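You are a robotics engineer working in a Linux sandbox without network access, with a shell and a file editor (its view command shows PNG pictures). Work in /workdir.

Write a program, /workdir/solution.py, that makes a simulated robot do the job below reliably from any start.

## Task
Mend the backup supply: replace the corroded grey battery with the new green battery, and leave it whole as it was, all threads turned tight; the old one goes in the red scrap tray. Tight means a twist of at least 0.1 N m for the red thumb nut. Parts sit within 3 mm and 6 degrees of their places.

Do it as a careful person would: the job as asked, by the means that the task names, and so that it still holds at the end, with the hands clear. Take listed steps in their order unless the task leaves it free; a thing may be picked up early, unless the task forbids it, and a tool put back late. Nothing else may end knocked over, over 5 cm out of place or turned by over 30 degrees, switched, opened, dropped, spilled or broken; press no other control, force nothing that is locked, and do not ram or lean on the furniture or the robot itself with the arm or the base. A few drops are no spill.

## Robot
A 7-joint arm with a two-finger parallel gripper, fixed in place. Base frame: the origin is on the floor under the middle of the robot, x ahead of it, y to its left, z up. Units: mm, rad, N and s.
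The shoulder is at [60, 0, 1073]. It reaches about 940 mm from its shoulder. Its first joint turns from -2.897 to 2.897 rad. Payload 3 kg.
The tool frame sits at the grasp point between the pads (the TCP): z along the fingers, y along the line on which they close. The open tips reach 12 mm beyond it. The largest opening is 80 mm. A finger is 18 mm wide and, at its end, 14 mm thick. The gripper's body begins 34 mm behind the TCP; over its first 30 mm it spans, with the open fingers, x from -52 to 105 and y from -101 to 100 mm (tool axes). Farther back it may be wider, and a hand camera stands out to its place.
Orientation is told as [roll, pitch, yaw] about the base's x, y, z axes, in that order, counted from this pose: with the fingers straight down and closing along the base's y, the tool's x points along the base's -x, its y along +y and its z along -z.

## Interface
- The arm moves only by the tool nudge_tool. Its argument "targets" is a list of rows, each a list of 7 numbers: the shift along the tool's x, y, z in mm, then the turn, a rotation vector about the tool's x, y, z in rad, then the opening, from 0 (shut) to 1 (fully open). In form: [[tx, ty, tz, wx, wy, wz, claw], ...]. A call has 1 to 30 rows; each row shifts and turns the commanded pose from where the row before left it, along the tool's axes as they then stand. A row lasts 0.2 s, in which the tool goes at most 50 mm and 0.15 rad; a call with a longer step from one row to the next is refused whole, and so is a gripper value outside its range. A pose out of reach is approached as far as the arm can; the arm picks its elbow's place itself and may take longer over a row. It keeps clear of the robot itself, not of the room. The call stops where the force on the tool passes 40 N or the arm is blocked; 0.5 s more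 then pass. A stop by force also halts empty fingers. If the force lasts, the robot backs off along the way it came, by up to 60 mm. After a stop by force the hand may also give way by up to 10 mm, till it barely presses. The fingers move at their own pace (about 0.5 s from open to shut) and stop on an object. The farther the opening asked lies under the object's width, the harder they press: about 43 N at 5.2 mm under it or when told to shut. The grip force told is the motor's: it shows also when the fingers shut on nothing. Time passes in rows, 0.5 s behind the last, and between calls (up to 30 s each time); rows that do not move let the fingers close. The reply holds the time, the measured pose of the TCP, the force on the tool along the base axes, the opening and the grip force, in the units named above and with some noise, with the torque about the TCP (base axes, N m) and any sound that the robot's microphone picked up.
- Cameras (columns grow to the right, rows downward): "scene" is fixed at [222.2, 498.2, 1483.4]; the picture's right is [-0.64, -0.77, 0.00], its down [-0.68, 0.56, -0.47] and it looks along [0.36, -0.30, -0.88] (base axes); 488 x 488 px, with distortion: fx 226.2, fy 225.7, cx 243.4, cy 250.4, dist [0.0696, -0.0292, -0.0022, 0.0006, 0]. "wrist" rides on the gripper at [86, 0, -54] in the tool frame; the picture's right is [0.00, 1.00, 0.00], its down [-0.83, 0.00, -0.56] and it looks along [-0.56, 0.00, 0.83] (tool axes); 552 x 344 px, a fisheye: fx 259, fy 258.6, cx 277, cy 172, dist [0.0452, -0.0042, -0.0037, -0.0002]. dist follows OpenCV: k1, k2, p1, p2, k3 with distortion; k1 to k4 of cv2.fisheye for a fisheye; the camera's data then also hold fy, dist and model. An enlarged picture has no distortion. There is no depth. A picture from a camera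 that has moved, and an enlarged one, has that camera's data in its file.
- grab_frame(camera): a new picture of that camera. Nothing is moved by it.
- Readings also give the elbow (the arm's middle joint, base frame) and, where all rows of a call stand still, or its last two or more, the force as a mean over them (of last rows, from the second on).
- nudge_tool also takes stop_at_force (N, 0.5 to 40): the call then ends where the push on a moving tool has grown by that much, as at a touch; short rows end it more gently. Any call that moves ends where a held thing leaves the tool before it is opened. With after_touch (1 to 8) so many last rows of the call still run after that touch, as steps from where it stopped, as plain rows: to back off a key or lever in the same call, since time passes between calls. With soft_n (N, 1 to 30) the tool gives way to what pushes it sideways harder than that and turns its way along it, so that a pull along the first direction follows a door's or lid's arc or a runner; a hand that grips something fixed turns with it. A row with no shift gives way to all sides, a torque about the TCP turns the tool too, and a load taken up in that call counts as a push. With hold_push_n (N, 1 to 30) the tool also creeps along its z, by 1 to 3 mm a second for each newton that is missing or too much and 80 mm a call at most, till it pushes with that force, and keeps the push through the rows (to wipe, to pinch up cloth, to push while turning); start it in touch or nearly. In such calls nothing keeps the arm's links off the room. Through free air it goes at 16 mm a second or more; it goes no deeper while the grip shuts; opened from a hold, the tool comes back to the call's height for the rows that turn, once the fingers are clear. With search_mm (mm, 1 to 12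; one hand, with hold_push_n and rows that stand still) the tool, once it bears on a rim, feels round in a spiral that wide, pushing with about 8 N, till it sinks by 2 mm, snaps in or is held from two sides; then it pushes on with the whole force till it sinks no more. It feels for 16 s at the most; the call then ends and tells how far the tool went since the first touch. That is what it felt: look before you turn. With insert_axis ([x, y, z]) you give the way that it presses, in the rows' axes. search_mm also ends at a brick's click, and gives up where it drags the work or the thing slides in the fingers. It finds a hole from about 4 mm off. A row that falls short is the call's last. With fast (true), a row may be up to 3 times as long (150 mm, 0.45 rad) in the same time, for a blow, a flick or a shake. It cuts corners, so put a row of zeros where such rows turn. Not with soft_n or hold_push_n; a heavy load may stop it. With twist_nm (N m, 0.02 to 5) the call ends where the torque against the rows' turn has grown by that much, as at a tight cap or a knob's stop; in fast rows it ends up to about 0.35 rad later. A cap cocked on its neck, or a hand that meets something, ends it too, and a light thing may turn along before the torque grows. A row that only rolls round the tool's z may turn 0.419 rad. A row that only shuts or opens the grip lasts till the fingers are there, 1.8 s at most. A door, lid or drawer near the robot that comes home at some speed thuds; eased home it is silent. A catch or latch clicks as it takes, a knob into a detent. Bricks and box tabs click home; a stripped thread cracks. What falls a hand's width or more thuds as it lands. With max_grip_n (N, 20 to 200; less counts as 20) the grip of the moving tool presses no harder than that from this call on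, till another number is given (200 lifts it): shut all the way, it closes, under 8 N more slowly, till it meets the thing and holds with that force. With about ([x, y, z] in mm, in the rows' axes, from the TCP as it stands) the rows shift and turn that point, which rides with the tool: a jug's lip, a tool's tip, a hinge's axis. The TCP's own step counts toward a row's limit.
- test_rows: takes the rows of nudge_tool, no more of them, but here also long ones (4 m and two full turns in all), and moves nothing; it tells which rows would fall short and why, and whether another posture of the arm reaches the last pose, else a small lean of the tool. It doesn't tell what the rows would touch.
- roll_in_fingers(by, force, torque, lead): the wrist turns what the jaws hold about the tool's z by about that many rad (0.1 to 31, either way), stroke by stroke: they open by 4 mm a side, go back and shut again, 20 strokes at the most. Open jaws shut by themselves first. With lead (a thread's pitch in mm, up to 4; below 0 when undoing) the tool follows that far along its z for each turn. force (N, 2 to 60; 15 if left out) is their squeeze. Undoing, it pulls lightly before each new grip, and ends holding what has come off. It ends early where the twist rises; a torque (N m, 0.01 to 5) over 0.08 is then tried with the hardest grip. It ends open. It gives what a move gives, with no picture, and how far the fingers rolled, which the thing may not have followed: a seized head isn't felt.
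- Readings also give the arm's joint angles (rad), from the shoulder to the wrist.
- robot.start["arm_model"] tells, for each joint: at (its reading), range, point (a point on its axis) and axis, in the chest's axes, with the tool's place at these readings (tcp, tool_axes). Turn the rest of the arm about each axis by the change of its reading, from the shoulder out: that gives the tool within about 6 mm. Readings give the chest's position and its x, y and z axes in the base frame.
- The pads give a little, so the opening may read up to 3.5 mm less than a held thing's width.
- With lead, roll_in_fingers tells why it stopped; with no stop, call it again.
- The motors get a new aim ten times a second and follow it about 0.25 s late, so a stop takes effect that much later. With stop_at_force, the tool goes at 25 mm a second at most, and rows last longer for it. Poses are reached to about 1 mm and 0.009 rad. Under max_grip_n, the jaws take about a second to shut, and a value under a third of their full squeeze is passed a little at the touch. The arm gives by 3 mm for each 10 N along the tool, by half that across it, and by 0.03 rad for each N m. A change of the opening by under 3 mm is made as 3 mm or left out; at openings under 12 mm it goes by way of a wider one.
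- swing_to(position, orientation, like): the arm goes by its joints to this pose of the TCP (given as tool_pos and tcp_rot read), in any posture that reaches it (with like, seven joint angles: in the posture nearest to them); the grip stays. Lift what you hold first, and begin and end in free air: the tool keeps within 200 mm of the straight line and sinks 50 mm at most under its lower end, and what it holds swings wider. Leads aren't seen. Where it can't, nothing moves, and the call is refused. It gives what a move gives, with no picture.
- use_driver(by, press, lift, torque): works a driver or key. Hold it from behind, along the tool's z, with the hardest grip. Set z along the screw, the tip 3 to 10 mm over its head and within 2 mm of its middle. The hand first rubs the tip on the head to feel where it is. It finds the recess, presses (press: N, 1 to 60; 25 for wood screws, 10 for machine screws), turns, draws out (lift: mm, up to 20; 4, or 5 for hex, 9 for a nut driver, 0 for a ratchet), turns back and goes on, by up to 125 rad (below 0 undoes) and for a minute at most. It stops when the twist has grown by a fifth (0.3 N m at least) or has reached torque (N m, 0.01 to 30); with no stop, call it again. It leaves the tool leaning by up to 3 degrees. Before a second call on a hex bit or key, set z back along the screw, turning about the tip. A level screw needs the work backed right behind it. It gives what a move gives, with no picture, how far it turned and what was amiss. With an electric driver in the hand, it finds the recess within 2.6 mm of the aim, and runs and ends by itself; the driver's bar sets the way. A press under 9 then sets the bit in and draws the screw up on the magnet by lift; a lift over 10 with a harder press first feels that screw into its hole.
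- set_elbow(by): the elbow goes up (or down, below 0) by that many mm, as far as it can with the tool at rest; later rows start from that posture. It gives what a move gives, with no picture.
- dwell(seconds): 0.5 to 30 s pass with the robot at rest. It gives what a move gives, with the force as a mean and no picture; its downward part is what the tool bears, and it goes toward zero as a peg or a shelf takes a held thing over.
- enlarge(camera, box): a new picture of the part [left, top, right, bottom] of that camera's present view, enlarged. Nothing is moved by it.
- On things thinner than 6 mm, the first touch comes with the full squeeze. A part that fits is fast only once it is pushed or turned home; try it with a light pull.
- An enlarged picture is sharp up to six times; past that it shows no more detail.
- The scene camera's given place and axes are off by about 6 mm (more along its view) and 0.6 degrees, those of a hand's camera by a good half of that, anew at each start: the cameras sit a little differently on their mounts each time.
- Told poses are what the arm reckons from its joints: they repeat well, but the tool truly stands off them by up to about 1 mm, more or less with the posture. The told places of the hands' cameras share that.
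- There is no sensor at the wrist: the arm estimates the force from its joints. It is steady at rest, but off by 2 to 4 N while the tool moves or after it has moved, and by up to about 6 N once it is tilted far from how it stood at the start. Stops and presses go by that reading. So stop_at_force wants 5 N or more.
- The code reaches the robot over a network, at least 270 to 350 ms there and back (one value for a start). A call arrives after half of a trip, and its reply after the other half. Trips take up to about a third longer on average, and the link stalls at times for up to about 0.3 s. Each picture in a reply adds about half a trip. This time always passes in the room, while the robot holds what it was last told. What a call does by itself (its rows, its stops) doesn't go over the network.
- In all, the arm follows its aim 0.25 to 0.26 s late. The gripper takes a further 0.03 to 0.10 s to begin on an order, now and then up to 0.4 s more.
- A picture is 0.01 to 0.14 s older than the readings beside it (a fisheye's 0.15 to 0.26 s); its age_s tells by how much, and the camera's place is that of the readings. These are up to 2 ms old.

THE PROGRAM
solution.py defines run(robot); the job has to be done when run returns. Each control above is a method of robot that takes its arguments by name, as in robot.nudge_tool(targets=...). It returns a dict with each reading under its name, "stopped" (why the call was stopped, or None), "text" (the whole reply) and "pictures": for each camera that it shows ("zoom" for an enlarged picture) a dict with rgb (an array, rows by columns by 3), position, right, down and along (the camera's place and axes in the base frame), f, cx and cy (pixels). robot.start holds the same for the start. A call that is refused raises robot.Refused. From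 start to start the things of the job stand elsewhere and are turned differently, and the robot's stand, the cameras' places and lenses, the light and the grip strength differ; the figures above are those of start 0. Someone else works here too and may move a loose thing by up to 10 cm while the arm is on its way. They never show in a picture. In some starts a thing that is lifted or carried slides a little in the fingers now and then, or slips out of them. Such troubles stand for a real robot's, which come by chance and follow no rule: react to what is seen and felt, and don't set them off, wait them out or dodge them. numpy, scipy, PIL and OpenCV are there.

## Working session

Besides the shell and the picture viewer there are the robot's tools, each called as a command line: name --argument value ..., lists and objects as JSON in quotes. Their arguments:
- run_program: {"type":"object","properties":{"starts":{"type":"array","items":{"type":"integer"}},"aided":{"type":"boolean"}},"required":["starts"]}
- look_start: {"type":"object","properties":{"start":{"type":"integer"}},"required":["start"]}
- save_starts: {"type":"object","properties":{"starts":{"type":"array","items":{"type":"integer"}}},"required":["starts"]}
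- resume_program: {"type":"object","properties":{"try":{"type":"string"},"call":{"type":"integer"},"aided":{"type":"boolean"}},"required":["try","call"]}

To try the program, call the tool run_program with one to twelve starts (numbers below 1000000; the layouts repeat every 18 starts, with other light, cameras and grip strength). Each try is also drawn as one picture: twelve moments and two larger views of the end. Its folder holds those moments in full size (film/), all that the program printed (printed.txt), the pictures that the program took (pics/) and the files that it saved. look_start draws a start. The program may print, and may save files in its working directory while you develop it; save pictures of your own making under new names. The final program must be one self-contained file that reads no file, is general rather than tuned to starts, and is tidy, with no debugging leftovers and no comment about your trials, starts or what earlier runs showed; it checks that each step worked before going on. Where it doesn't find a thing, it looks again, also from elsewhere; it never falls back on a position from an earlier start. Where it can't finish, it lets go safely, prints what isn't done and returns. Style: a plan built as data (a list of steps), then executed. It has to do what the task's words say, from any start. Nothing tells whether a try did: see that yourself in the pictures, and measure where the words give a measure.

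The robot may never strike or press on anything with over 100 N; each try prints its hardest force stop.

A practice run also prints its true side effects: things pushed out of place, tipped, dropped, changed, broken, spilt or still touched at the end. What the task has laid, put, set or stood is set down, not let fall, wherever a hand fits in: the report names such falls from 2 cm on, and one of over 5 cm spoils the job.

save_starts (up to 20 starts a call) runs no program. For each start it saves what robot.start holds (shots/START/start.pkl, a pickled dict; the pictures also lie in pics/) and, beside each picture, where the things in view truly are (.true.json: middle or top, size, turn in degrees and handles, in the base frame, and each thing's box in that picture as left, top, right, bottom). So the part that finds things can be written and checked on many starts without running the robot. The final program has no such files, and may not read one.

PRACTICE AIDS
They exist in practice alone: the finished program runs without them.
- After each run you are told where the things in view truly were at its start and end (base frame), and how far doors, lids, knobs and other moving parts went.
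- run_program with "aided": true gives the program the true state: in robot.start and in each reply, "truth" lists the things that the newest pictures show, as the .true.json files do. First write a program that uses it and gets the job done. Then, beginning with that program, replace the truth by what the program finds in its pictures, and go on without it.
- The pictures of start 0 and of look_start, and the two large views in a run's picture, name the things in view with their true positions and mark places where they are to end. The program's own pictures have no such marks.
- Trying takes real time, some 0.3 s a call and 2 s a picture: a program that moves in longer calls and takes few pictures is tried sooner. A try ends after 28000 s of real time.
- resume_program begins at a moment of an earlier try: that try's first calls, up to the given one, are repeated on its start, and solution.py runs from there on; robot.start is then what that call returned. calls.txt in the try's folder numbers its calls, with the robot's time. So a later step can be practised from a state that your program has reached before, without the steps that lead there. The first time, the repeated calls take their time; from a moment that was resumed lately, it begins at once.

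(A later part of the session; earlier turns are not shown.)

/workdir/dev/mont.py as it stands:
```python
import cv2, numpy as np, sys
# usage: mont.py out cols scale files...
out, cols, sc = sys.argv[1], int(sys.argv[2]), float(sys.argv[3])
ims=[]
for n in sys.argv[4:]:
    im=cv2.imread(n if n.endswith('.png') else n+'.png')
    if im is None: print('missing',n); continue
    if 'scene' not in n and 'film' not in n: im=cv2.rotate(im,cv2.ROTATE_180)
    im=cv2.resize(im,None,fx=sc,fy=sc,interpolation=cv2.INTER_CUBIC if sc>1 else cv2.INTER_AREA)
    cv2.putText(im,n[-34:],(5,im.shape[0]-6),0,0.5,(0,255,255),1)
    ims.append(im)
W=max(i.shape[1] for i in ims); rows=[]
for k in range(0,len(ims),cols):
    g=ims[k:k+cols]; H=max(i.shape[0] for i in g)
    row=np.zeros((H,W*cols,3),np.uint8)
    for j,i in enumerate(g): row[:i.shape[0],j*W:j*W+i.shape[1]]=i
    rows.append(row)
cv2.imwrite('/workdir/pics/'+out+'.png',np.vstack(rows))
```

View /workdir/pics/a.png

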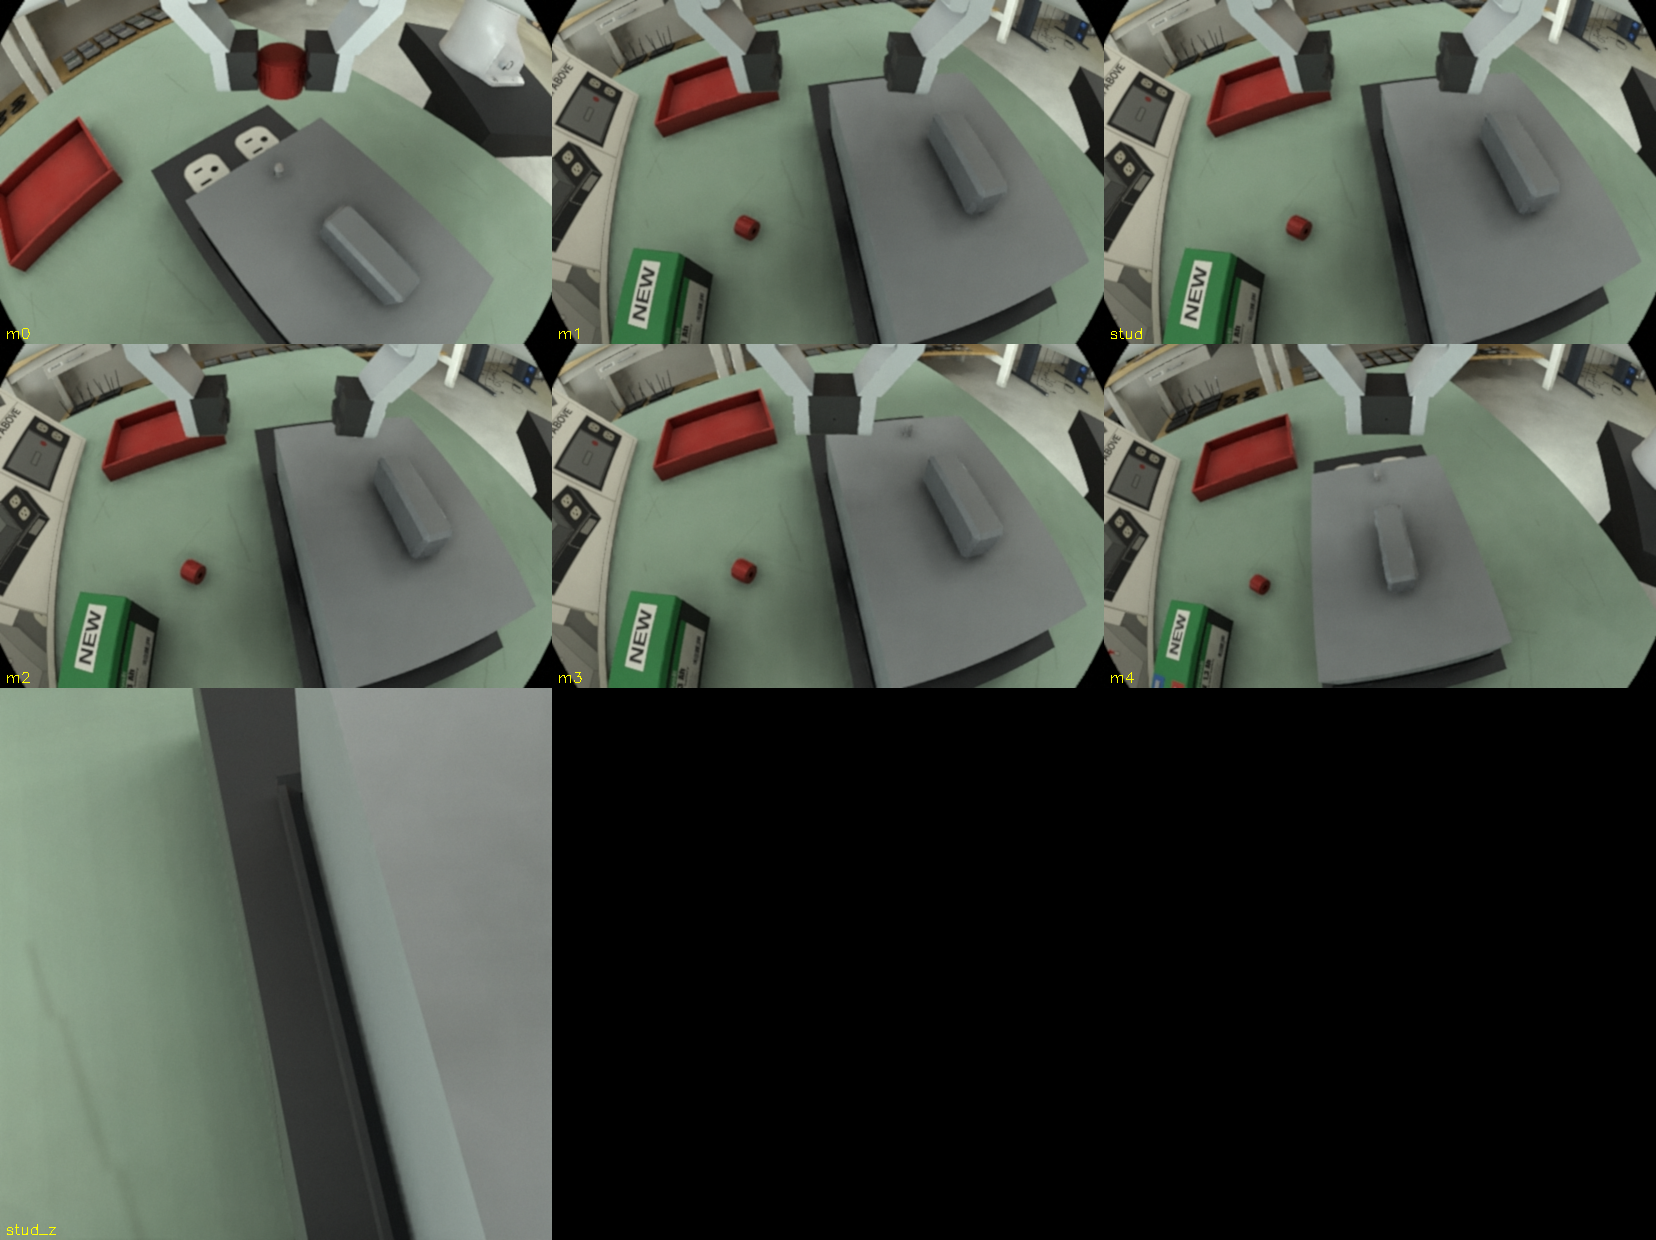

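```bash
cd /workdir; cat > dev/base.py <<'EOF'
import numpy as np, cv2, pickle
from scipy.spatial.transform import Rotation as Rot
R0 = np.diag([-1.0, 1.0, -1.0])
def rot_of(rpy): return Rot.from_euler('xyz', rpy).as_matrix() @ R0
def down(yaw, pitch=0.0, roll=0.0): return rot_of([roll, pitch, yaw])
def wrap(a): return (a+np.pi)%(2*np.pi)-np.pi
class Arm:
    def __init__(s, robot):
        s.r = robot; s.last = robot.start; s.claw = min(1.0, robot.start['width']/80) if robot.start['finger_force']<5 else 0.0
    @property
    def p(s): return np.array(s.last['tool_pos'], float)
    @property
    def R(s): return rot_of(s.last['tcp_rot'])
    @property
    def yaw(s):
        guess = np.arctan2(s.p[1], s.p[0]-60) - s.last['joint angles'][6]
        return guess + wrap(s.last['tcp_rot'][2]-guess)
    def go(s, p, yaw=None, pitch=0.0, step=40., turn=0.12, tail=0, **kw):
        p = np.array(p, float); p0 = s.p
        e0 = np.array([s.last['tcp_rot'][0], s.last['tcp_rot'][1], s.yaw])
        e1 = np.array([0, pitch, s.yaw if yaw is None else yaw])
        n = int(max(1, np.ceil(np.linalg.norm(p-p0)/step), np.ceil(np.linalg.norm(e1-e0)/turn)))
        rows = []
        for i in range(n):
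            Ra, Rb = rot_of(e0+(e1-e0)*i/n), rot_of(e0+(e1-e0)*(i+1)/n)
            rows.append([float(x) for x in [*(Ra.T@(p-p0)/n), *Rot.from_matrix(Ra.T@Rb).as_rotvec(), s.claw]])
        rows += [[0,0,0,0,0,0,s.claw]]*tail
        for i in range(0, len(rows), 30):
            s.last = s.r.nudge_tool(targets=rows[i:i+30], **kw)
            if s.last['stopped']: print('stopped', s.last['stopped']); break
            if any('out of reach' in k for k in s.last): raise RuntimeError(s.last['text'])
        return s.last
    def grip(s, mm, **kw):
        s.claw = mm/80
        s.last = s.r.nudge_tool(targets=[[0,0,0,0,0,0,s.claw]], **kw); return s.last
    def keep(s, name, pic):
        pickle.dump(pic, open(name+'.pkl','wb')); cv2.imwrite(name+'.png', pic['rgb'][...,::-1])
    def snap(s, name, cam='wrist'):
        r = s.r.grab_frame(camera=cam); s.keep(name, dict(r['pictures'][cam], truth=r.get('truth'), tool=(s.last['tool_pos'], s.last['tcp_rot']))); return r
    def zoom(s, name, box, cam='wrist'):
        r = s.r.enlarge(camera=cam, box=box); s.keep(name, dict(r['pictures']['zoom'], truth=r.get('truth'), tool=(s.last['tool_pos'], s.last['tcp_rot']))); return r
def thing(reply, name):
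    for x in reply['truth']:
        if x['name'] == name: return x
def brief(r):
    return {k:v for k,v in r.items() if k not in ('text','truth','pictures','chest position','chest axes','elbow','joint angles') and 'allow' not in k}
def show(r, *names):
    for x in r['truth']:
        if not names or any(n in x['name'] for n in names): print('   ', x)
EOF
cat dev/base.py > solution.py; cat >> solution.py <<'EOF'
def run(robot):
    a = Arm(robot); a.claw = 0
    yaw = np.radians(35.3)
    a.go(a.p+[0,0,50]); a.go(a.p, yaw)
    a.go([450,590,910], yaw); 
    r = a.go([450,590,765], yaw); print(brief(r))
    r = a.go([450,590,745], yaw, step=2, stop_at_force=6); print(brief(r))
    r = a.grip(40); print(brief(r)); 
    a.go(a.p+[0,0,40]); r=a.snap('m1'); show(r,'nut')
    a.go([450,590,920], yaw)
    a.go([484,332,900], yaw); a.snap('stud'); a.zoom('stud_z',[227,130,327,230])
    a.go([451,378,900], yaw+np.pi/2); a.snap('m2')
    r = a.go([451,378,850], stop_at_force=8); print(brief(r))
    r = a.grip(0); print(brief(r)); a.snap('m3')
    r = a.go([451,378,930], step=15); print(brief(r)); r=a.snap('m4'); show(r)
    print(brief(robot.dwell(seconds=0.5)))
    r = a.go([310,570,930]); r=a.go([310,570,820]); 
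    r = a.go([310,570,790], step=2, stop_at_force=8); print(brief(r))
    r = a.grip(50); a.go(a.p+[0,0,130])
    a.go([469,354,930], yaw); r=a.snap('in0'); show(r)
    a.zoom('in0_z',[130,30,400,300])
EOF
```

```text
(no output)
```

resume_program --try "runs/005_start4" --call 10 --aided true

```text
start 4: the program ran to its end; ended at 226 s after 29 calls; force stops 0; side effects: none; picture: runs/007_start4/film.png
truly, at the start (base frame, mm): small backup supply middle [469.0, 354.0, 791.0], turned -54.0 degrees; new green battery middle [578.0, 532.0, 766.0], turned -64.0 degrees; battery cover middle [451.0, 378.0, 820.0], turned -54.0 degrees; red thumb nut middle [485.0, 332.0, 842.0], turned -54.0 degrees; red scrap tray top [750.0, 283.0, 744.0], turned 135.0 degrees; red scrap tray middle [750.0, 283.0, 752.0], turned -45.0 degrees
truly, at the end (base frame, mm): small backup supply middle [469.0, 354.0, 791.0], turned -55.0 degrees; new green battery middle [578.0, 532.0, 766.0], turned -64.0 degrees; battery cover middle [311.0, 571.0, 772.0], turned -54.0 degrees; yellow battery link middle [427.0, 412.0, 809.0], turned -55.0 degrees; red thumb nut middle [450.0, 590.0, 747.0], turned 110.0 degrees; corroded grey battery middle [446.0, 386.0, 786.0], turned -55.0 degrees; red scrap tray top [750.0, 283.0, 744.0], turned 135.0 degrees; red scrap tray middle [750.0, 283.0, 752.0], turned -45.0 degrees; leaflet middle [819.0, 546.0, 873.0], turned -42.0 degrees
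yaw': 135.0}
    {'name': 'red scrap tray', 'centre': [750.0, 283.0, 752.0], 'size': [130.0, 160.0, 25.0], 'yaw': -45.0, 'tilt': 0, 'foot_top_z': [740.0, 765.0]}
    {'name': 'leaflet', 'centre': [819.0, 546.0, 873.0], 'size': [420.0, 193.0, 265.0], 'yaw': -42.0, 'tilt': 0, 'foot_top_z': [740.0, 1005.0]}
{'stopped': None, 't': 211.5, 'tool_pos': [450.7, 378.0, 930.2], 'tcp_rot': [0.002, 0.005, 2.183], 'ft_force': [-1.4, -2.8, -1.9], 'mean force': [-1.46, -2.75, -1.68], 'moment': [0.19, -0.18, -0.01], 'width': 15.7, 'finger_force': 40.8}
stopped stopped in row 12: the force on the tool changed by as much as was asked; the commanded pose now lies on the row's line, as far along as the tool got
{'stopped': "stopped in row 12: the force on the tool changed by as much as was asked; the commanded pose now lies on the row's line, as far along as the tool got", 't': 218.4, 'tool_pos': [310.8, 570.4, 802.3], 'tcp_rot': [0.002, -0.004, 2.189], 'ft_force': [-0.3, -3.8, -0.8], 'moment': [0.46, 0.02, -0.02], 'width': 15.7, 'finger_force': 41.1, 'stopped in row 12': "the force on the tool changed by as much as was asked; the commanded pose now lies on the row's line, as far along as the tool got"}
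    {'name': 'small backup supply', 'centre': [469.0, 354.0, 791.0], 'size': [240.0, 125.0, 103.0], 'yaw': -55.0, 'tilt': 0, 'foot_top_z': [740.0, 843.0]}
    {'name': 'new green battery', 'centre': [578.0, 532.0, 766.0], 'size': [97.0, 43.0, 52.0], 'yaw': -64.0, 'tilt': 0, 'foot_top_z': [740.0, 792.0]}
    {'name': 'battery cover', 'centre': [311.0, 571.0, 772.0], 'size': [150.0, 102.0, 65.0], 'yaw': -54.0, 'tilt': 0, 'foot_top_z': [740.0, 805.0]}
    {'name': 'yellow battery link', 'centre': [427.0, 412.0, 809.0], 'size': [18.0, 80.0, 41.0], 'yaw': -55.0, 'tilt': 0, 'foot_top_z': [788.0, 829.0]}
    {'name': 'red thumb nut', 'centre': [450.0, 590.0, 747.0], 'size': [18.0, 18.0, 15.0], 'yaw': 110.0, 'tilt': 0, 'foot_top_z': [740.0, 755.0]}
    {'name': 'corroded grey battery', 'centre': [446.0, 386.0, 786.0], 'size': [97.0, 43.0, 52.0], 'yaw': -55.0, 'tilt': 0, 'foot_top_z': [760.0, 812.0]}
    {'name': 'red scrap tray', 'top': [750.0, 283.0, 744.0], 'size': [120.0, 150.0], 'yaw': 135.0}
    {'name': 'red scrap tray', 'centre': [750.0, 283.0, 752.0], 'size': [130.0, 160.0, 25.0], 'yaw': -45.0, 'tilt': 0, 'foot_top_z': [740.0, 765.0]}
    {'name': 'leaflet', 'centre': [819.0, 546.0, 873.0], 'size': [420.0, 193.0, 265.0], 'yaw': -42.0, 'tilt': 0, 'foot_top_z': [740.0, 1005.0]}
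```

```bash
cd /workdir/runs/007_start4; grep -v "^    " printed.txt | cut -c1-300; tail -3 calls.txt; python3 /workdir/dev/mont.py a 3 1 m1 stud m2 m3 m4 in0; python3 /workdir/dev/mont.py b 2 1.6 stud_z in0_z
```

```text
{'stopped': None, 't': 186.6, 'tool_pos': [448.9, 589.9, 764.8], 'tcp_rot': [-0.004, -0.003, 0.613], 'ft_force': [-2.3, -3.3, 0.4], 'moment': [0.14, -0.33, 0.01], 'width': 16.8, 'finger_force': 41.0}
stopped stopped in row 8: the force on the tool changed by as much as was asked; the commanded pose now lies on the row's line, as far along as the tool got
{'stopped': "stopped in row 8: the force on the tool changed by as much as was asked; the commanded pose now lies on the row's line, as far along as the tool got", 't': 189.1, 'tool_pos': [449.7, 590.6, 754.6], 'tcp_rot': [0.005, -0.002, 0.622], 'ft_force': [-0.4, -2.1, 1.2], 'moment': [0.12, -0.03,
{'stopped': None, 't': 190.4, 'tool_pos': [449.7, 590.6, 754.6], 'tcp_rot': [0.005, -0.002, 0.622], 'ft_force': [-0.2, -2.1, 0.5], 'mean force': [-0.24, -2.02, 0.54], 'moment': [0.15, -0.04, -0.04], 'width': 40.0, 'finger_force': 0.0}
{'stopped': None, 't': 205.5, 'tool_pos': [450.3, 377.1, 850.0], 'tcp_rot': [0.002, -0.004, 2.185], 'ft_force': [1.1, -3.2, 0.6], 'moment': [0.2, 0.12, 0.01], 'width': 40.0, 'finger_force': 0.0}
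{'stopped': None, 't': 206.8, 'tool_pos': [451.1, 377.4, 850.3], 'tcp_rot': [0.002, -0.004, 2.185], 'ft_force': [1.3, -4.1, 0.9], 'mean force': [1.15, -3.55, 0.96], 'moment': [0.37, 0.0, -0.02], 'width': 15.7, 'finger_force': 40.7}
{'stopped': None, 't': 209.6, 'tool_pos': [450.7, 377.9, 930.3], 'tcp_rot': [0.002, 0.005, 2.183], 'ft_force': [-1.4, -2.9, -1.8], 'moment': [0.21, -0.18, 0.0], 'width': 15.7, 'finger_force': 41.1}
{'stopped': None, 't': 211.5, 'tool_pos': [450.7, 378.0, 930.2], 'tcp_rot': [0.002, 0.005, 2.183], 'ft_force': [-1.4, -2.8, -1.9], 'mean force': [-1.46, -2.75, -1.68], 'moment': [0.19, -0.18, -0.01], 'width': 15.7, 'finger_force': 40.8}
stopped stopped in row 12: the force on the tool changed by as much as was asked; the commanded pose now lies on the row's line, as far along as the tool got
{'stopped': "stopped in row 12: the force on the tool changed by as much as was asked; the commanded pose now lies on the row's line, as far along as the tool got", 't': 218.4, 'tool_pos': [310.8, 570.4, 802.3], 'tcp_rot': [0.002, -0.004, 2.189], 'ft_force': [-0.3, -3.8, -0.8], 'moment': [0.46, 0.02
37 225.0 s nudge_tool
38 225.3 s grab_frame
39 225.9 s enlarge
```

View /workdir/pics/a.png

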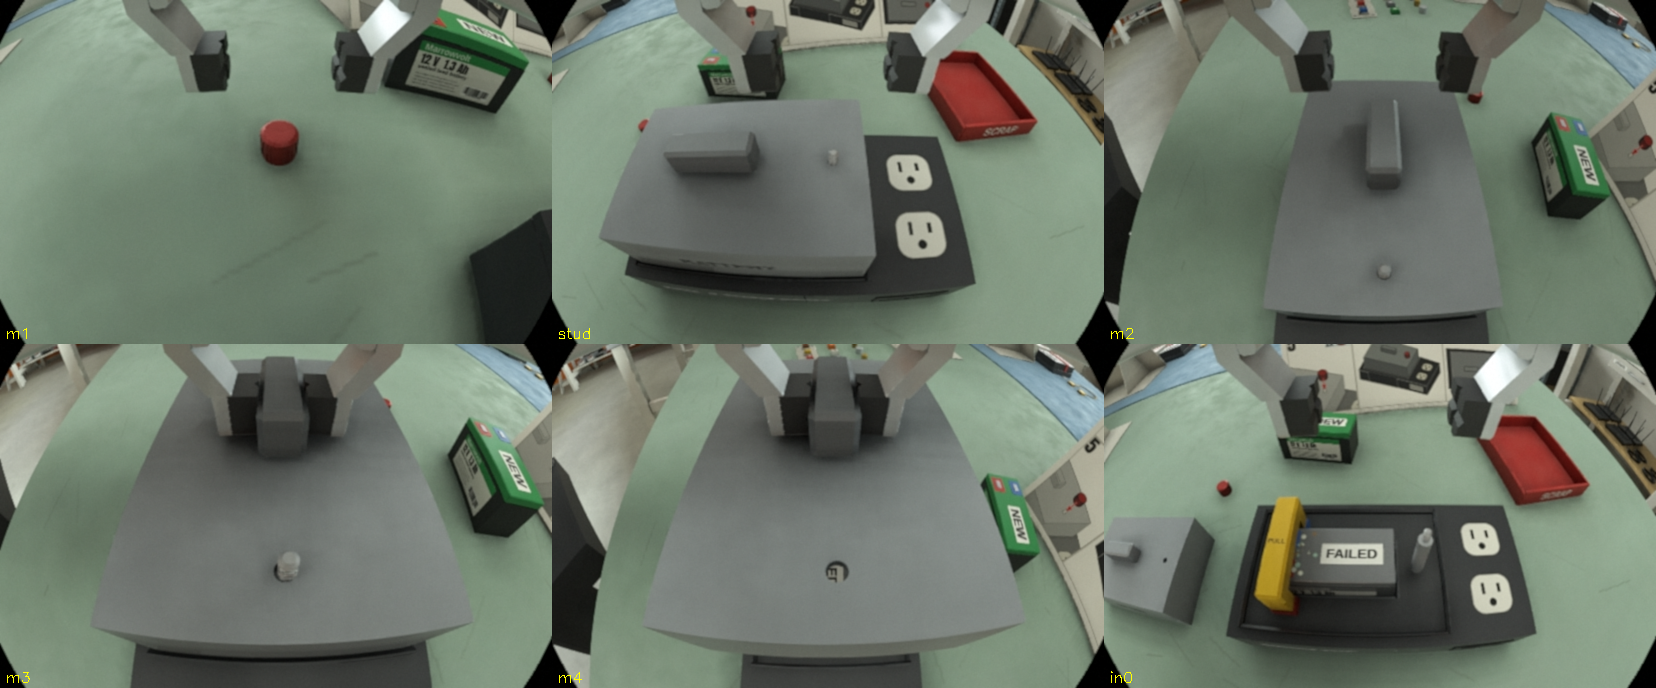

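View /workdir/pics/b.png

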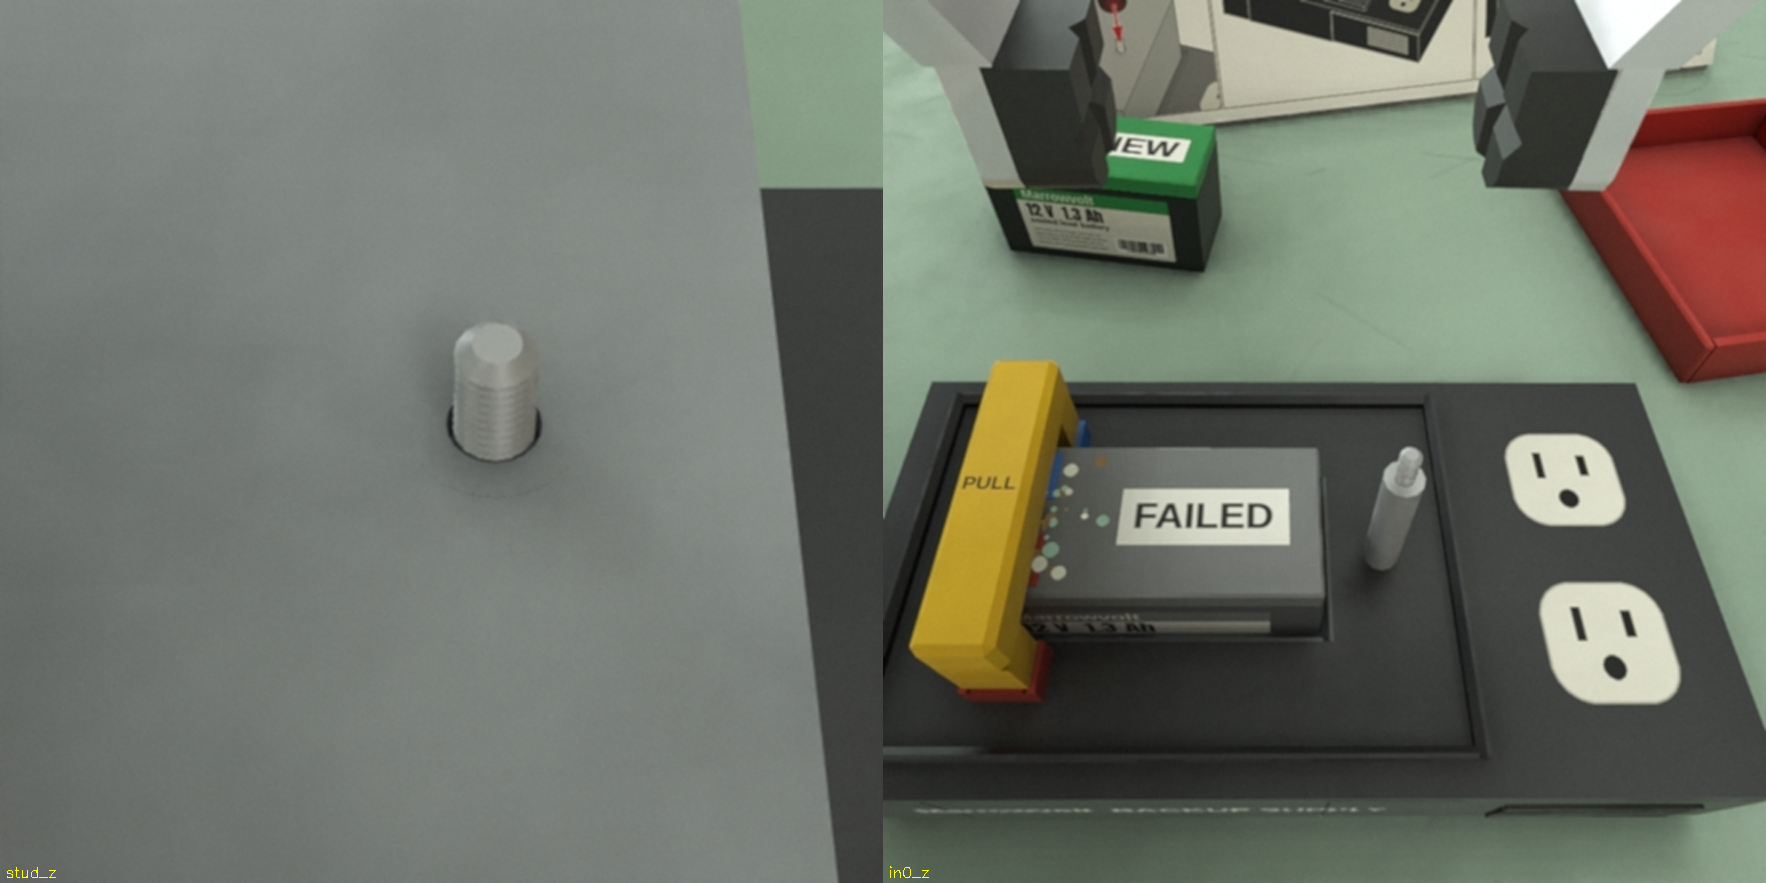

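```bash
cd /workdir; cat dev/base.py > solution.py; cat >> solution.py <<'EOF'
def run(robot):
    a = Arm(robot)
    yaw = np.radians(35.3)
    a.claw = 0.5
    a.go([427.4,412.4,880], yaw); a.snap('l0')
    r = a.go([427.4,412.4,827], yaw, step=10); r = a.go([427.4,412.4,827], yaw); print(brief(r))
    r = a.grip(0); print(brief(r)); a.snap('l1')
    for k in range(10):
        r = robot.nudge_tool(targets=[[0,0,-2,0,0,0,0],[0]*7,[0]*7]); a.last = r; print(brief(r)); show(r,'link','supply')
    a.snap('l2')
    a.go([427.4,412.4,890], step=15); a.snap('l3'); r=a.snap('l3_scene','scene'); show(r)
    a.zoom('l3_z',[100,100,452,344])
EOF
```

```text
(no output)
```

resume_program --try "runs/007_start4" --call 39 --aided true

```text
start 4: the program ran to its end; ended at 251 s after 21 calls; force stops 0; side effects: wups link is still touched; picture: runs/008_start4/film.png
truly, at the start (base frame, mm): small backup supply middle [469.0, 354.0, 791.0], turned -54.0 degrees; new green battery middle [578.0, 532.0, 766.0], turned -64.0 degrees; battery cover middle [451.0, 378.0, 820.0], turned -54.0 degrees; red thumb nut middle [485.0, 332.0, 842.0], turned -54.0 degrees; red scrap tray top [750.0, 283.0, 744.0], turned 135.0 degrees; red scrap tray middle [750.0, 283.0, 752.0], turned -45.0 degrees
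truly, at the end (base frame, mm): small backup supply middle [469.0, 354.0, 791.0], turned -55.0 degrees; new green battery middle [578.0, 532.0, 766.0], turned -64.0 degrees; battery cover middle [311.0, 571.0, 772.0], turned -54.0 degrees; yellow battery link middle [427.0, 412.0, 872.0], turned -55.0 degrees; red thumb nut middle [450.0, 590.0, 747.0], turned 110.0 degrees; corroded grey battery middle [446.0, 386.0, 786.0], turned -55.0 degrees; red scrap tray top [750.0, 283.0, 744.0], turned 135.0 degrees; red scrap tray middle [750.0, 283.0, 752.0], turned -45.0 degrees; leaflet middle [819.0, 546.0, 873.0], turned -42.0 degrees; green play keycap middle [212.0, 771.0, 745.0], turned -45.0 degrees
.1, 'tool_pos': [427.1, 412.5, 844.8], 'tcp_rot': [0.002, -0.005, 0.62], 'ft_force': [0.7, -0.5, 0.1], 'mean force': [0.68, -0.73, 0.02], 'moment': [-0.02, 0.18, -0.01], 'width': 17.1, 'finger_force': 41.2}
    {'name': 'small backup supply', 'centre': [469.0, 354.0, 791.0], 'size': [240.0, 125.0, 103.0], 'yaw': -55.0, 'tilt': 0, 'foot_top_z': [740.0, 843.0]}
    {'name': 'yellow battery link', 'centre': [427.0, 412.0, 826.0], 'size': [18.0, 80.0, 41.0], 'yaw': -55.0, 'tilt': 1, 'foot_top_z': [805.0, 847.0]}
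{'stopped': None, 't': 247.5, 'tool_pos': [427.1, 412.3, 846.5], 'tcp_rot': [0.002, -0.005, 0.62], 'ft_force': [1.8, -2.5, 0.0], 'mean force': [1.87, -2.58, 0.09], 'moment': [0.16, 0.34, -0.03], 'width': 17.1, 'finger_force': 41.1}
    {'name': 'small backup supply', 'centre': [469.0, 354.0, 791.0], 'size': [240.0, 125.0, 103.0], 'yaw': -55.0, 'tilt': 0, 'foot_top_z': [740.0, 843.0]}
    {'name': 'yellow battery link', 'centre': [427.0, 412.0, 828.0], 'size': [18.0, 80.0, 41.0], 'yaw': -55.0, 'tilt': 1, 'foot_top_z': [807.0, 849.0]}
    {'name': 'small backup supply', 'centre': [469.0, 354.0, 791.0], 'size': [240.0, 125.0, 103.0], 'yaw': -55.0, 'tilt': 0, 'foot_top_z': [740.0, 843.0]}
    {'name': 'new green battery', 'centre': [578.0, 532.0, 766.0], 'size': [97.0, 43.0, 52.0], 'yaw': -64.0, 'tilt': 0, 'foot_top_z': [740.0, 792.0]}
    {'name': 'battery cover', 'centre': [311.0, 571.0, 772.0], 'size': [150.0, 102.0, 65.0], 'yaw': -54.0, 'tilt': 0, 'foot_top_z': [740.0, 805.0]}
    {'name': 'yellow battery link', 'centre': [427.0, 412.0, 872.0], 'size': [18.0, 80.0, 41.0], 'yaw': -55.0, 'tilt': 1, 'foot_top_z': [851.0, 893.0]}
    {'name': 'red thumb nut', 'centre': [450.0, 590.0, 747.0], 'size': [18.0, 18.0, 15.0], 'yaw': 110.0, 'tilt': 0, 'foot_top_z': [740.0, 755.0]}
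    {'name': 'corroded grey battery', 'centre': [446.0, 386.0, 786.0], 'size': [97.0, 43.0, 52.0], 'yaw': -55.0, 'tilt': 0, 'foot_top_z': [760.0, 812.0]}
    {'name': 'red scrap tray', 'top': [750.0, 283.0, 744.0], 'size': [120.0, 150.0], 'yaw': 135.0}
    {'name': 'red scrap tray', 'centre': [750.0, 283.0, 752.0], 'size': [130.0, 160.0, 25.0], 'yaw': -45.0, 'tilt': 0, 'foot_top_z': [740.0, 765.0]}
    {'name': 'leaflet', 'centre': [819.0, 546.0, 873.0], 'size': [420.0, 193.0, 265.0], 'yaw': -42.0, 'tilt': 0, 'foot_top_z': [740.0, 1005.0]}
    {'name': 'green play keycap', 'centre': [212.0, 771.0, 745.0], 'size': [18.0, 18.0, 10.0], 'yaw': -45.0, 'tilt': 0, 'foot_top_z': [740.0, 750.0]}
```

```bash
cd /workdir/runs/008_start4; head -34 printed.txt | cut -c1-220; tail -3 calls.txt; python3 /workdir/dev/mont.py a 3 1 l0 l1 l2 l3 l3_scene l3_z
```

```text
{'stopped': None, 't': 231.1, 'tool_pos': [427.3, 411.7, 827.4], 'tcp_rot': [0.002, -0.005, 0.619], 'ft_force': [-0.7, -3.2, -0.4], 'moment': [0.29, 0.07, -0.03], 'width': 39.7, 'finger_force': 0.0}
{'stopped': None, 't': 232.4, 'tool_pos': [426.8, 412.1, 827.3], 'tcp_rot': [0.002, -0.005, 0.619], 'ft_force': [-1.8, -0.9, 0.0], 'mean force': [-1.28, -1.73, 0.0], 'moment': [0.24, 0.11, -0.02], 'width': 17.1, 'finger_
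{'stopped': None, 't': 234.4, 'tool_pos': [426.8, 412.2, 827.3], 'tcp_rot': [0.002, -0.005, 0.619], 'ft_force': [-0.1, -1.9, -5.7], 'mean force': [0.08, -1.36, -5.15], 'moment': [0.25, 0.07, -0.02], 'width': 17.1, 'finge
    {'name': 'small backup supply', 'centre': [469.0, 353.0, 791.0], 'size': [240.0, 125.0, 103.0], 'yaw': -55.0, 'tilt': 0, 'foot_top_z': [740.0, 843.0]}
    {'name': 'yellow battery link', 'centre': [427.0, 412.0, 809.0], 'size': [18.0, 80.0, 41.0], 'yaw': -55.0, 'tilt': 0, 'foot_top_z': [788.0, 829.0]}
{'stopped': None, 't': 235.9, 'tool_pos': [426.8, 412.2, 827.3], 'tcp_rot': [0.002, -0.005, 0.619], 'ft_force': [0.3, -2.2, -12.0], 'mean force': [0.56, -1.77, -11.61], 'moment': [0.25, 0.07, -0.03], 'width': 17.1, 'fing
    {'name': 'small backup supply', 'centre': [469.0, 353.0, 791.0], 'size': [240.0, 125.0, 103.0], 'yaw': -55.0, 'tilt': 0, 'foot_top_z': [740.0, 843.0]}
    {'name': 'yellow battery link', 'centre': [427.0, 412.0, 809.0], 'size': [18.0, 80.0, 41.0], 'yaw': -55.0, 'tilt': 0, 'foot_top_z': [788.0, 829.0]}
{'stopped': None, 't': 237.3, 'tool_pos': [427.3, 412.5, 833.7], 'tcp_rot': [0.002, -0.007, 0.62], 'ft_force': [0.2, -2.9, -0.6], 'mean force': [-1.02, -2.41, 0.37], 'moment': [0.2, 0.05, -0.1], 'width': 17.1, 'finger_fo
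    {'name': 'small backup supply', 'centre': [469.0, 354.0, 791.0], 'size': [240.0, 125.0, 103.0], 'yaw': -55.0, 'tilt': 0, 'foot_top_z': [740.0, 843.0]}
    {'name': 'yellow battery link', 'centre': [427.0, 412.0, 815.0], 'size': [18.0, 80.0, 41.0], 'yaw': -55.0, 'tilt': 1, 'foot_top_z': [794.0, 836.0]}
{'stopped': None, 't': 238.8, 'tool_pos': [427.2, 412.3, 835.2], 'tcp_rot': [0.002, -0.005, 0.62], 'ft_force': [-0.1, -1.2, 0.1], 'mean force': [-0.04, -1.24, 0.15], 'moment': [0.09, 0.01, -0.14], 'width': 17.1, 'finger_
    {'name': 'small backup supply', 'centre': [469.0, 354.0, 791.0], 'size': [240.0, 125.0, 103.0], 'yaw': -55.0, 'tilt': 0, 'foot_top_z': [740.0, 843.0]}
    {'name': 'yellow battery link', 'centre': [427.0, 412.0, 817.0], 'size': [18.0, 80.0, 41.0], 'yaw': -55.0, 'tilt': 1, 'foot_top_z': [796.0, 838.0]}
{'stopped': None, 't': 240.2, 'tool_pos': [427.1, 412.5, 837.2], 'tcp_rot': [0.002, -0.005, 0.62], 'ft_force': [1.0, -2.2, -1.1], 'mean force': [0.96, -2.38, -0.9], 'moment': [0.11, 0.14, -0.08], 'width': 17.1, 'finger_f
    {'name': 'small backup supply', 'centre': [469.0, 354.0, 791.0], 'size': [240.0, 125.0, 103.0], 'yaw': -55.0, 'tilt': 0, 'foot_top_z': [740.0, 843.0]}
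    {'name': 'yellow battery link', 'centre': [427.0, 412.0, 819.0], 'size': [18.0, 80.0, 41.0], 'yaw': -55.0, 'tilt': 1, 'foot_top_z': [798.0, 839.0]}
{'stopped': None, 't': 241.7, 'tool_pos': [427.3, 412.4, 839.1], 'tcp_rot': [0.002, -0.005, 0.62], 'ft_force': [0.5, -2.1, 0.1], 'mean force': [0.59, -2.08, 0.13], 'moment': [0.14, 0.12, -0.01], 'width': 17.1, 'finger_fo
    {'name': 'small backup supply', 'centre': [469.0, 354.0, 791.0], 'size': [240.0, 125.0, 103.0], 'yaw': -55.0, 'tilt': 0, 'foot_top_z': [740.0, 843.0]}
    {'name': 'yellow battery link', 'centre': [427.0, 412.0, 820.0], 'size': [18.0, 80.0, 41.0], 'yaw': -55.0, 'tilt': 1, 'foot_top_z': [799.0, 841.0]}
{'stopped': None, 't': 243.2, 'tool_pos': [427.2, 412.5, 840.9], 'tcp_rot': [0.002, -0.005, 0.62], 'ft_force': [0.3, -1.3, 0.1], 'mean force': [0.28, -1.29, 0.1], 'moment': [0.11, 0.14, -0.05], 'width': 17.1, 'finger_for
    {'name': 'small backup supply', 'centre': [469.0, 354.0, 791.0], 'size': [240.0, 125.0, 103.0], 'yaw': -55.0, 'tilt': 0, 'foot_top_z': [740.0, 843.0]}
    {'name': 'yellow battery link', 'centre': [427.0, 412.0, 822.0], 'size': [18.0, 80.0, 41.0], 'yaw': -55.0, 'tilt': 1, 'foot_top_z': [801.0, 843.0]}
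{'stopped': None, 't': 244.6, 'tool_pos': [427.0, 412.3, 842.6], 'tcp_rot': [0.002, -0.005, 0.62], 'ft_force': [0.9, -2.2, -0.7], 'mean force': [0.93, -2.23, -0.69], 'moment': [0.15, 0.2, 0.03], 'width': 17.1, 'finger_fo
    {'name': 'small backup supply', 'centre': [469.0, 354.0, 791.0], 'size': [240.0, 125.0, 103.0], 'yaw': -55.0, 'tilt': 0, 'foot_top_z': [740.0, 843.0]}
    {'name': 'yellow battery link', 'centre': [427.0, 412.0, 824.0], 'size': [18.0, 80.0, 41.0], 'yaw': -55.0, 'tilt': 1, 'foot_top_z': [803.0, 845.0]}
{'stopped': None, 't': 246.1, 'tool_pos': [427.1, 412.5, 844.8], 'tcp_rot': [0.002, -0.005, 0.62], 'ft_force': [0.7, -0.5, 0.1], 'mean force': [0.68, -0.73, 0.02], 'moment': [-0.02, 0.18, -0.01], 'width': 17.1, 'finger_f
    {'name': 'small backup supply', 'centre': [469.0, 354.0, 791.0], 'size': [240.0, 125.0, 103.0], 'yaw': -55.0, 'tilt': 0, 'foot_top_z': [740.0, 843.0]}
    {'name': 'yellow battery link', 'centre': [427.0, 412.0, 826.0], 'size': [18.0, 80.0, 41.0], 'yaw': -55.0, 'tilt': 1, 'foot_top_z': [805.0, 847.0]}
{'stopped': None, 't': 247.5, 'tool_pos': [427.1, 412.3, 846.5], 'tcp_rot': [0.002, -0.005, 0.62], 'ft_force': [1.8, -2.5, 0.0], 'mean force': [1.87, -2.58, 0.09], 'moment': [0.16, 0.34, -0.03], 'width': 17.1, 'finger_fo
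    {'name': 'small backup supply', 'centre': [469.0, 354.0, 791.0], 'size': [240.0, 125.0, 103.0], 'yaw': -55.0, 'tilt': 0, 'foot_top_z': [740.0, 843.0]}
    {'name': 'yellow battery link', 'centre': [427.0, 412.0, 828.0], 'size': [18.0, 80.0, 41.0], 'yaw': -55.0, 'tilt': 1, 'foot_top_z': [807.0, 849.0]}
    {'name': 'small backup supply', 'centre': [469.0, 354.0, 791.0], 'size': [240.0, 125.0, 103.0], 'yaw': -55.0, 'tilt': 0, 'foot_top_z': [740.0, 843.0]}
    {'name': 'new green battery', 'centre': [578.0, 532.0, 766.0], 'size': [97.0, 43.0, 52.0], 'yaw': -64.0, 'tilt': 0, 'foot_top_z': [740.0, 792.0]}
58 249.9 s grab_frame
59 250.4 s grab_frame
60 251.0 s enlarge
```

View /workdir/pics/a.png

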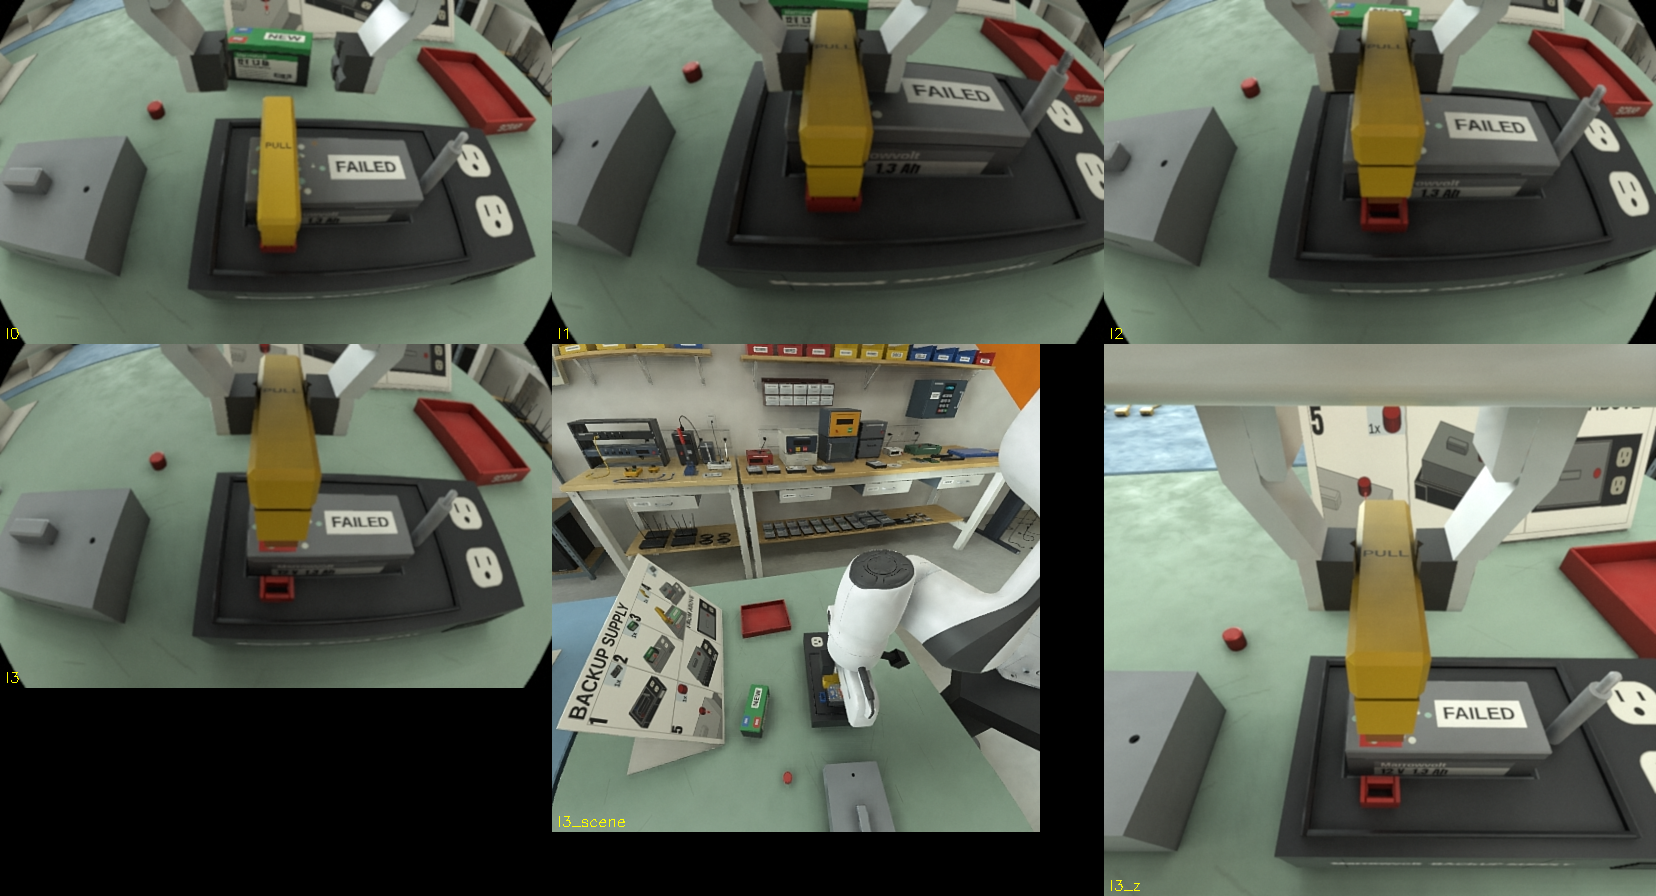

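```bash
cd /workdir; cat dev/base.py > solution.py; cat >> solution.py <<'EOF'
def run(robot):
    a = Arm(robot)
    yaw = np.radians(35.3)
    a.go([470,670,900], yaw); a.go([470,670,795], yaw)
    r = a.go([470,670,770], yaw, step=2, stop_at_force=6); print(brief(r)); show(r,'link')
    r = a.grip(50); a.go(a.p+[0,0,60]); r=a.snap('k0'); show(r,'link')
    a.go([470,670,800], yaw+np.pi/2); a.go([470+41,670-57,790], yaw+np.pi/2); a.snap('k1'); a.zoom('k1_z',[150,100,402,330])
    a.go(a.p+[0,0,120]); a.claw=1
    a.go([440,395,900], yaw); a.snap('o0'); a.zoom('o0_z',[170,50,380,260])
    a.go([446,386,880], yaw+np.pi/2); a.snap('o1')
    a.claw = 0.8
    r = a.go([446,386,805], stop_at_force=8); print(brief(r)); 
    r = a.grip(0); print(brief(r)); a.snap('o2')
    r = a.go([446,386,900], step=15, tail=3); print(brief(r)); r=a.snap('o3'); show(r,'grey')
    a.go([750,283,900], np.radians(45)); a.go([750,283,800]); a.snap('o4')
    r = a.go([750,283,780], step=2, stop_at_force=6); print(brief(r)); show(r,'grey')
    a.grip(75); a.go(a.p+[0,0,110]); r=a.snap('o5'); show(r,'grey','tray')
    a.claw=1
    a.go([446,386,890], yaw); a.snap('w0'); a.zoom('w0_z',[150,60,400,290])
    a.go([446,386,890], yaw+np.pi/2); a.snap('w1'); a.zoom('w1_z',[150,60,400,310])
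EOF
```

```text
(no output)
```

resume_program --try "runs/008_start4" --call 60 --aided true

```text
start 4: the program ran to its end; ended at 307 s after 34 calls; force stops 0; side effects: none; picture: runs/009_start4/film.png
truly, at the start (base frame, mm): small backup supply middle [469.0, 354.0, 791.0], turned -54.0 degrees; new green battery middle [578.0, 532.0, 766.0], turned -64.0 degrees; battery cover middle [451.0, 378.0, 820.0], turned -54.0 degrees; red thumb nut middle [485.0, 332.0, 842.0], turned -54.0 degrees; red scrap tray top [750.0, 283.0, 744.0], turned 135.0 degrees; red scrap tray middle [750.0, 283.0, 752.0], turned -45.0 degrees
truly, at the end (base frame, mm): small backup supply middle [469.0, 354.0, 791.0], turned -55.0 degrees; new green battery middle [578.0, 532.0, 766.0], turned -64.0 degrees; battery cover middle [311.0, 571.0, 772.0], turned -54.0 degrees; yellow battery link middle [470.0, 670.0, 760.0], turned -54.0 degrees; red thumb nut middle [450.0, 590.0, 747.0], turned 110.0 degrees; corroded grey battery middle [751.0, 283.0, 770.0], turned -135.0 degrees; red scrap tray top [750.0, 283.0, 744.0], turned 135.0 degrees; red scrap tray middle [750.0, 283.0, 752.0], turned -45.0 degrees; leaflet middle [819.0, 546.0, 873.0], turned -42.0 degrees
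e': 40.9, 'stopped in row 11': "the force on the tool changed by as much as was asked; the commanded pose now lies on the row's line, as far along as the tool got"}
    {'name': 'yellow battery link', 'centre': [470.0, 670.0, 761.0], 'size': [18.0, 80.0, 41.0], 'yaw': -55.0, 'tilt': 1, 'foot_top_z': [740.0, 782.0]}
    {'name': 'yellow battery link', 'centre': [470.0, 670.0, 760.0], 'size': [18.0, 80.0, 41.0], 'yaw': -54.0, 'tilt': 0, 'foot_top_z': [740.0, 781.0]}
{'stopped': None, 't': 281.5, 'tool_pos': [445.3, 385.3, 804.5], 'tcp_rot': [0.0, 0.003, 2.192], 'ft_force': [-1.2, -3.1, 1.0], 'moment': [0.14, -0.12, 0.08], 'width': 64.1, 'finger_force': 0.1}
{'stopped': None, 't': 283.3, 'tool_pos': [445.2, 385.5, 804.6], 'tcp_rot': [0.0, -0.005, 2.192], 'ft_force': [-0.6, -1.9, 1.1], 'mean force': [0.09, -1.66, 1.8], 'moment': [-0.22, -0.16, 0.09], 'width': 42.9, 'finger_force': 41.2}
{'stopped': None, 't': 286.7, 'tool_pos': [445.8, 386.0, 899.7], 'tcp_rot': [0.0, 0.005, 2.192], 'ft_force': [-0.6, -1.3, -5.8], 'mean force': [-0.71, -1.32, -5.78], 'moment': [0.08, -0.02, 0.04], 'width': 42.9, 'finger_force': 41.4}
    {'name': 'corroded grey battery', 'centre': [446.0, 387.0, 881.0], 'size': [97.0, 43.0, 52.0], 'yaw': -54.0, 'tilt': 0, 'foot_top_z': [855.0, 908.0]}
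stopped stopped in row 9: the force on the tool changed by as much as was asked; the commanded pose now lies on the row's line, as far along as the tool got
{'stopped': "stopped in row 9: the force on the tool changed by as much as was asked; the commanded pose now lies on the row's line, as far along as the tool got", 't': 295.3, 'tool_pos': [750.3, 282.8, 788.8], 'tcp_rot': [0.002, -0.002, 0.785], 'ft_force': [-1.4, -2.4, -4.7], 'moment': [0.13, -0.16, -0.06], 'width': 42.9, 'finger_force': 41.0, 'stopped in row 9': "the force on the tool changed by as much as was asked; the commanded pose now lies on the row's line, as far along as the tool got"}
    {'name': 'corroded grey battery', 'centre': [751.0, 283.0, 770.0], 'size': [97.0, 43.0, 52.0], 'yaw': -135.0, 'tilt': 0, 'foot_top_z': [744.0, 796.0]}
    {'name': 'corroded grey battery', 'centre': [751.0, 283.0, 770.0], 'size': [97.0, 43.0, 52.0], 'yaw': -135.0, 'tilt': 0, 'foot_top_z': [744.0, 796.0]}
    {'name': 'red scrap tray', 'top': [750.0, 283.0, 744.0], 'size': [120.0, 150.0], 'yaw': 135.0}
    {'name': 'red scrap tray', 'centre': [750.0, 283.0, 752.0], 'size': [130.0, 160.0, 25.0], 'yaw': -45.0, 'tilt': 0, 'foot_top_z': [740.0, 765.0]}
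```

```bash
cd /workdir/runs/009_start4; tail -3 calls.txt; python3 /workdir/dev/mont.py a 3 1 k0 k1 o0 o1 o2 o3 o4 o5 w0; python3 /workdir/dev/mont.py b 2 1.5 k1_z o0_z w0_z w1_z
```

```text
92 305.9 s nudge_tool
93 306.3 s grab_frame
94 306.8 s enlarge
```

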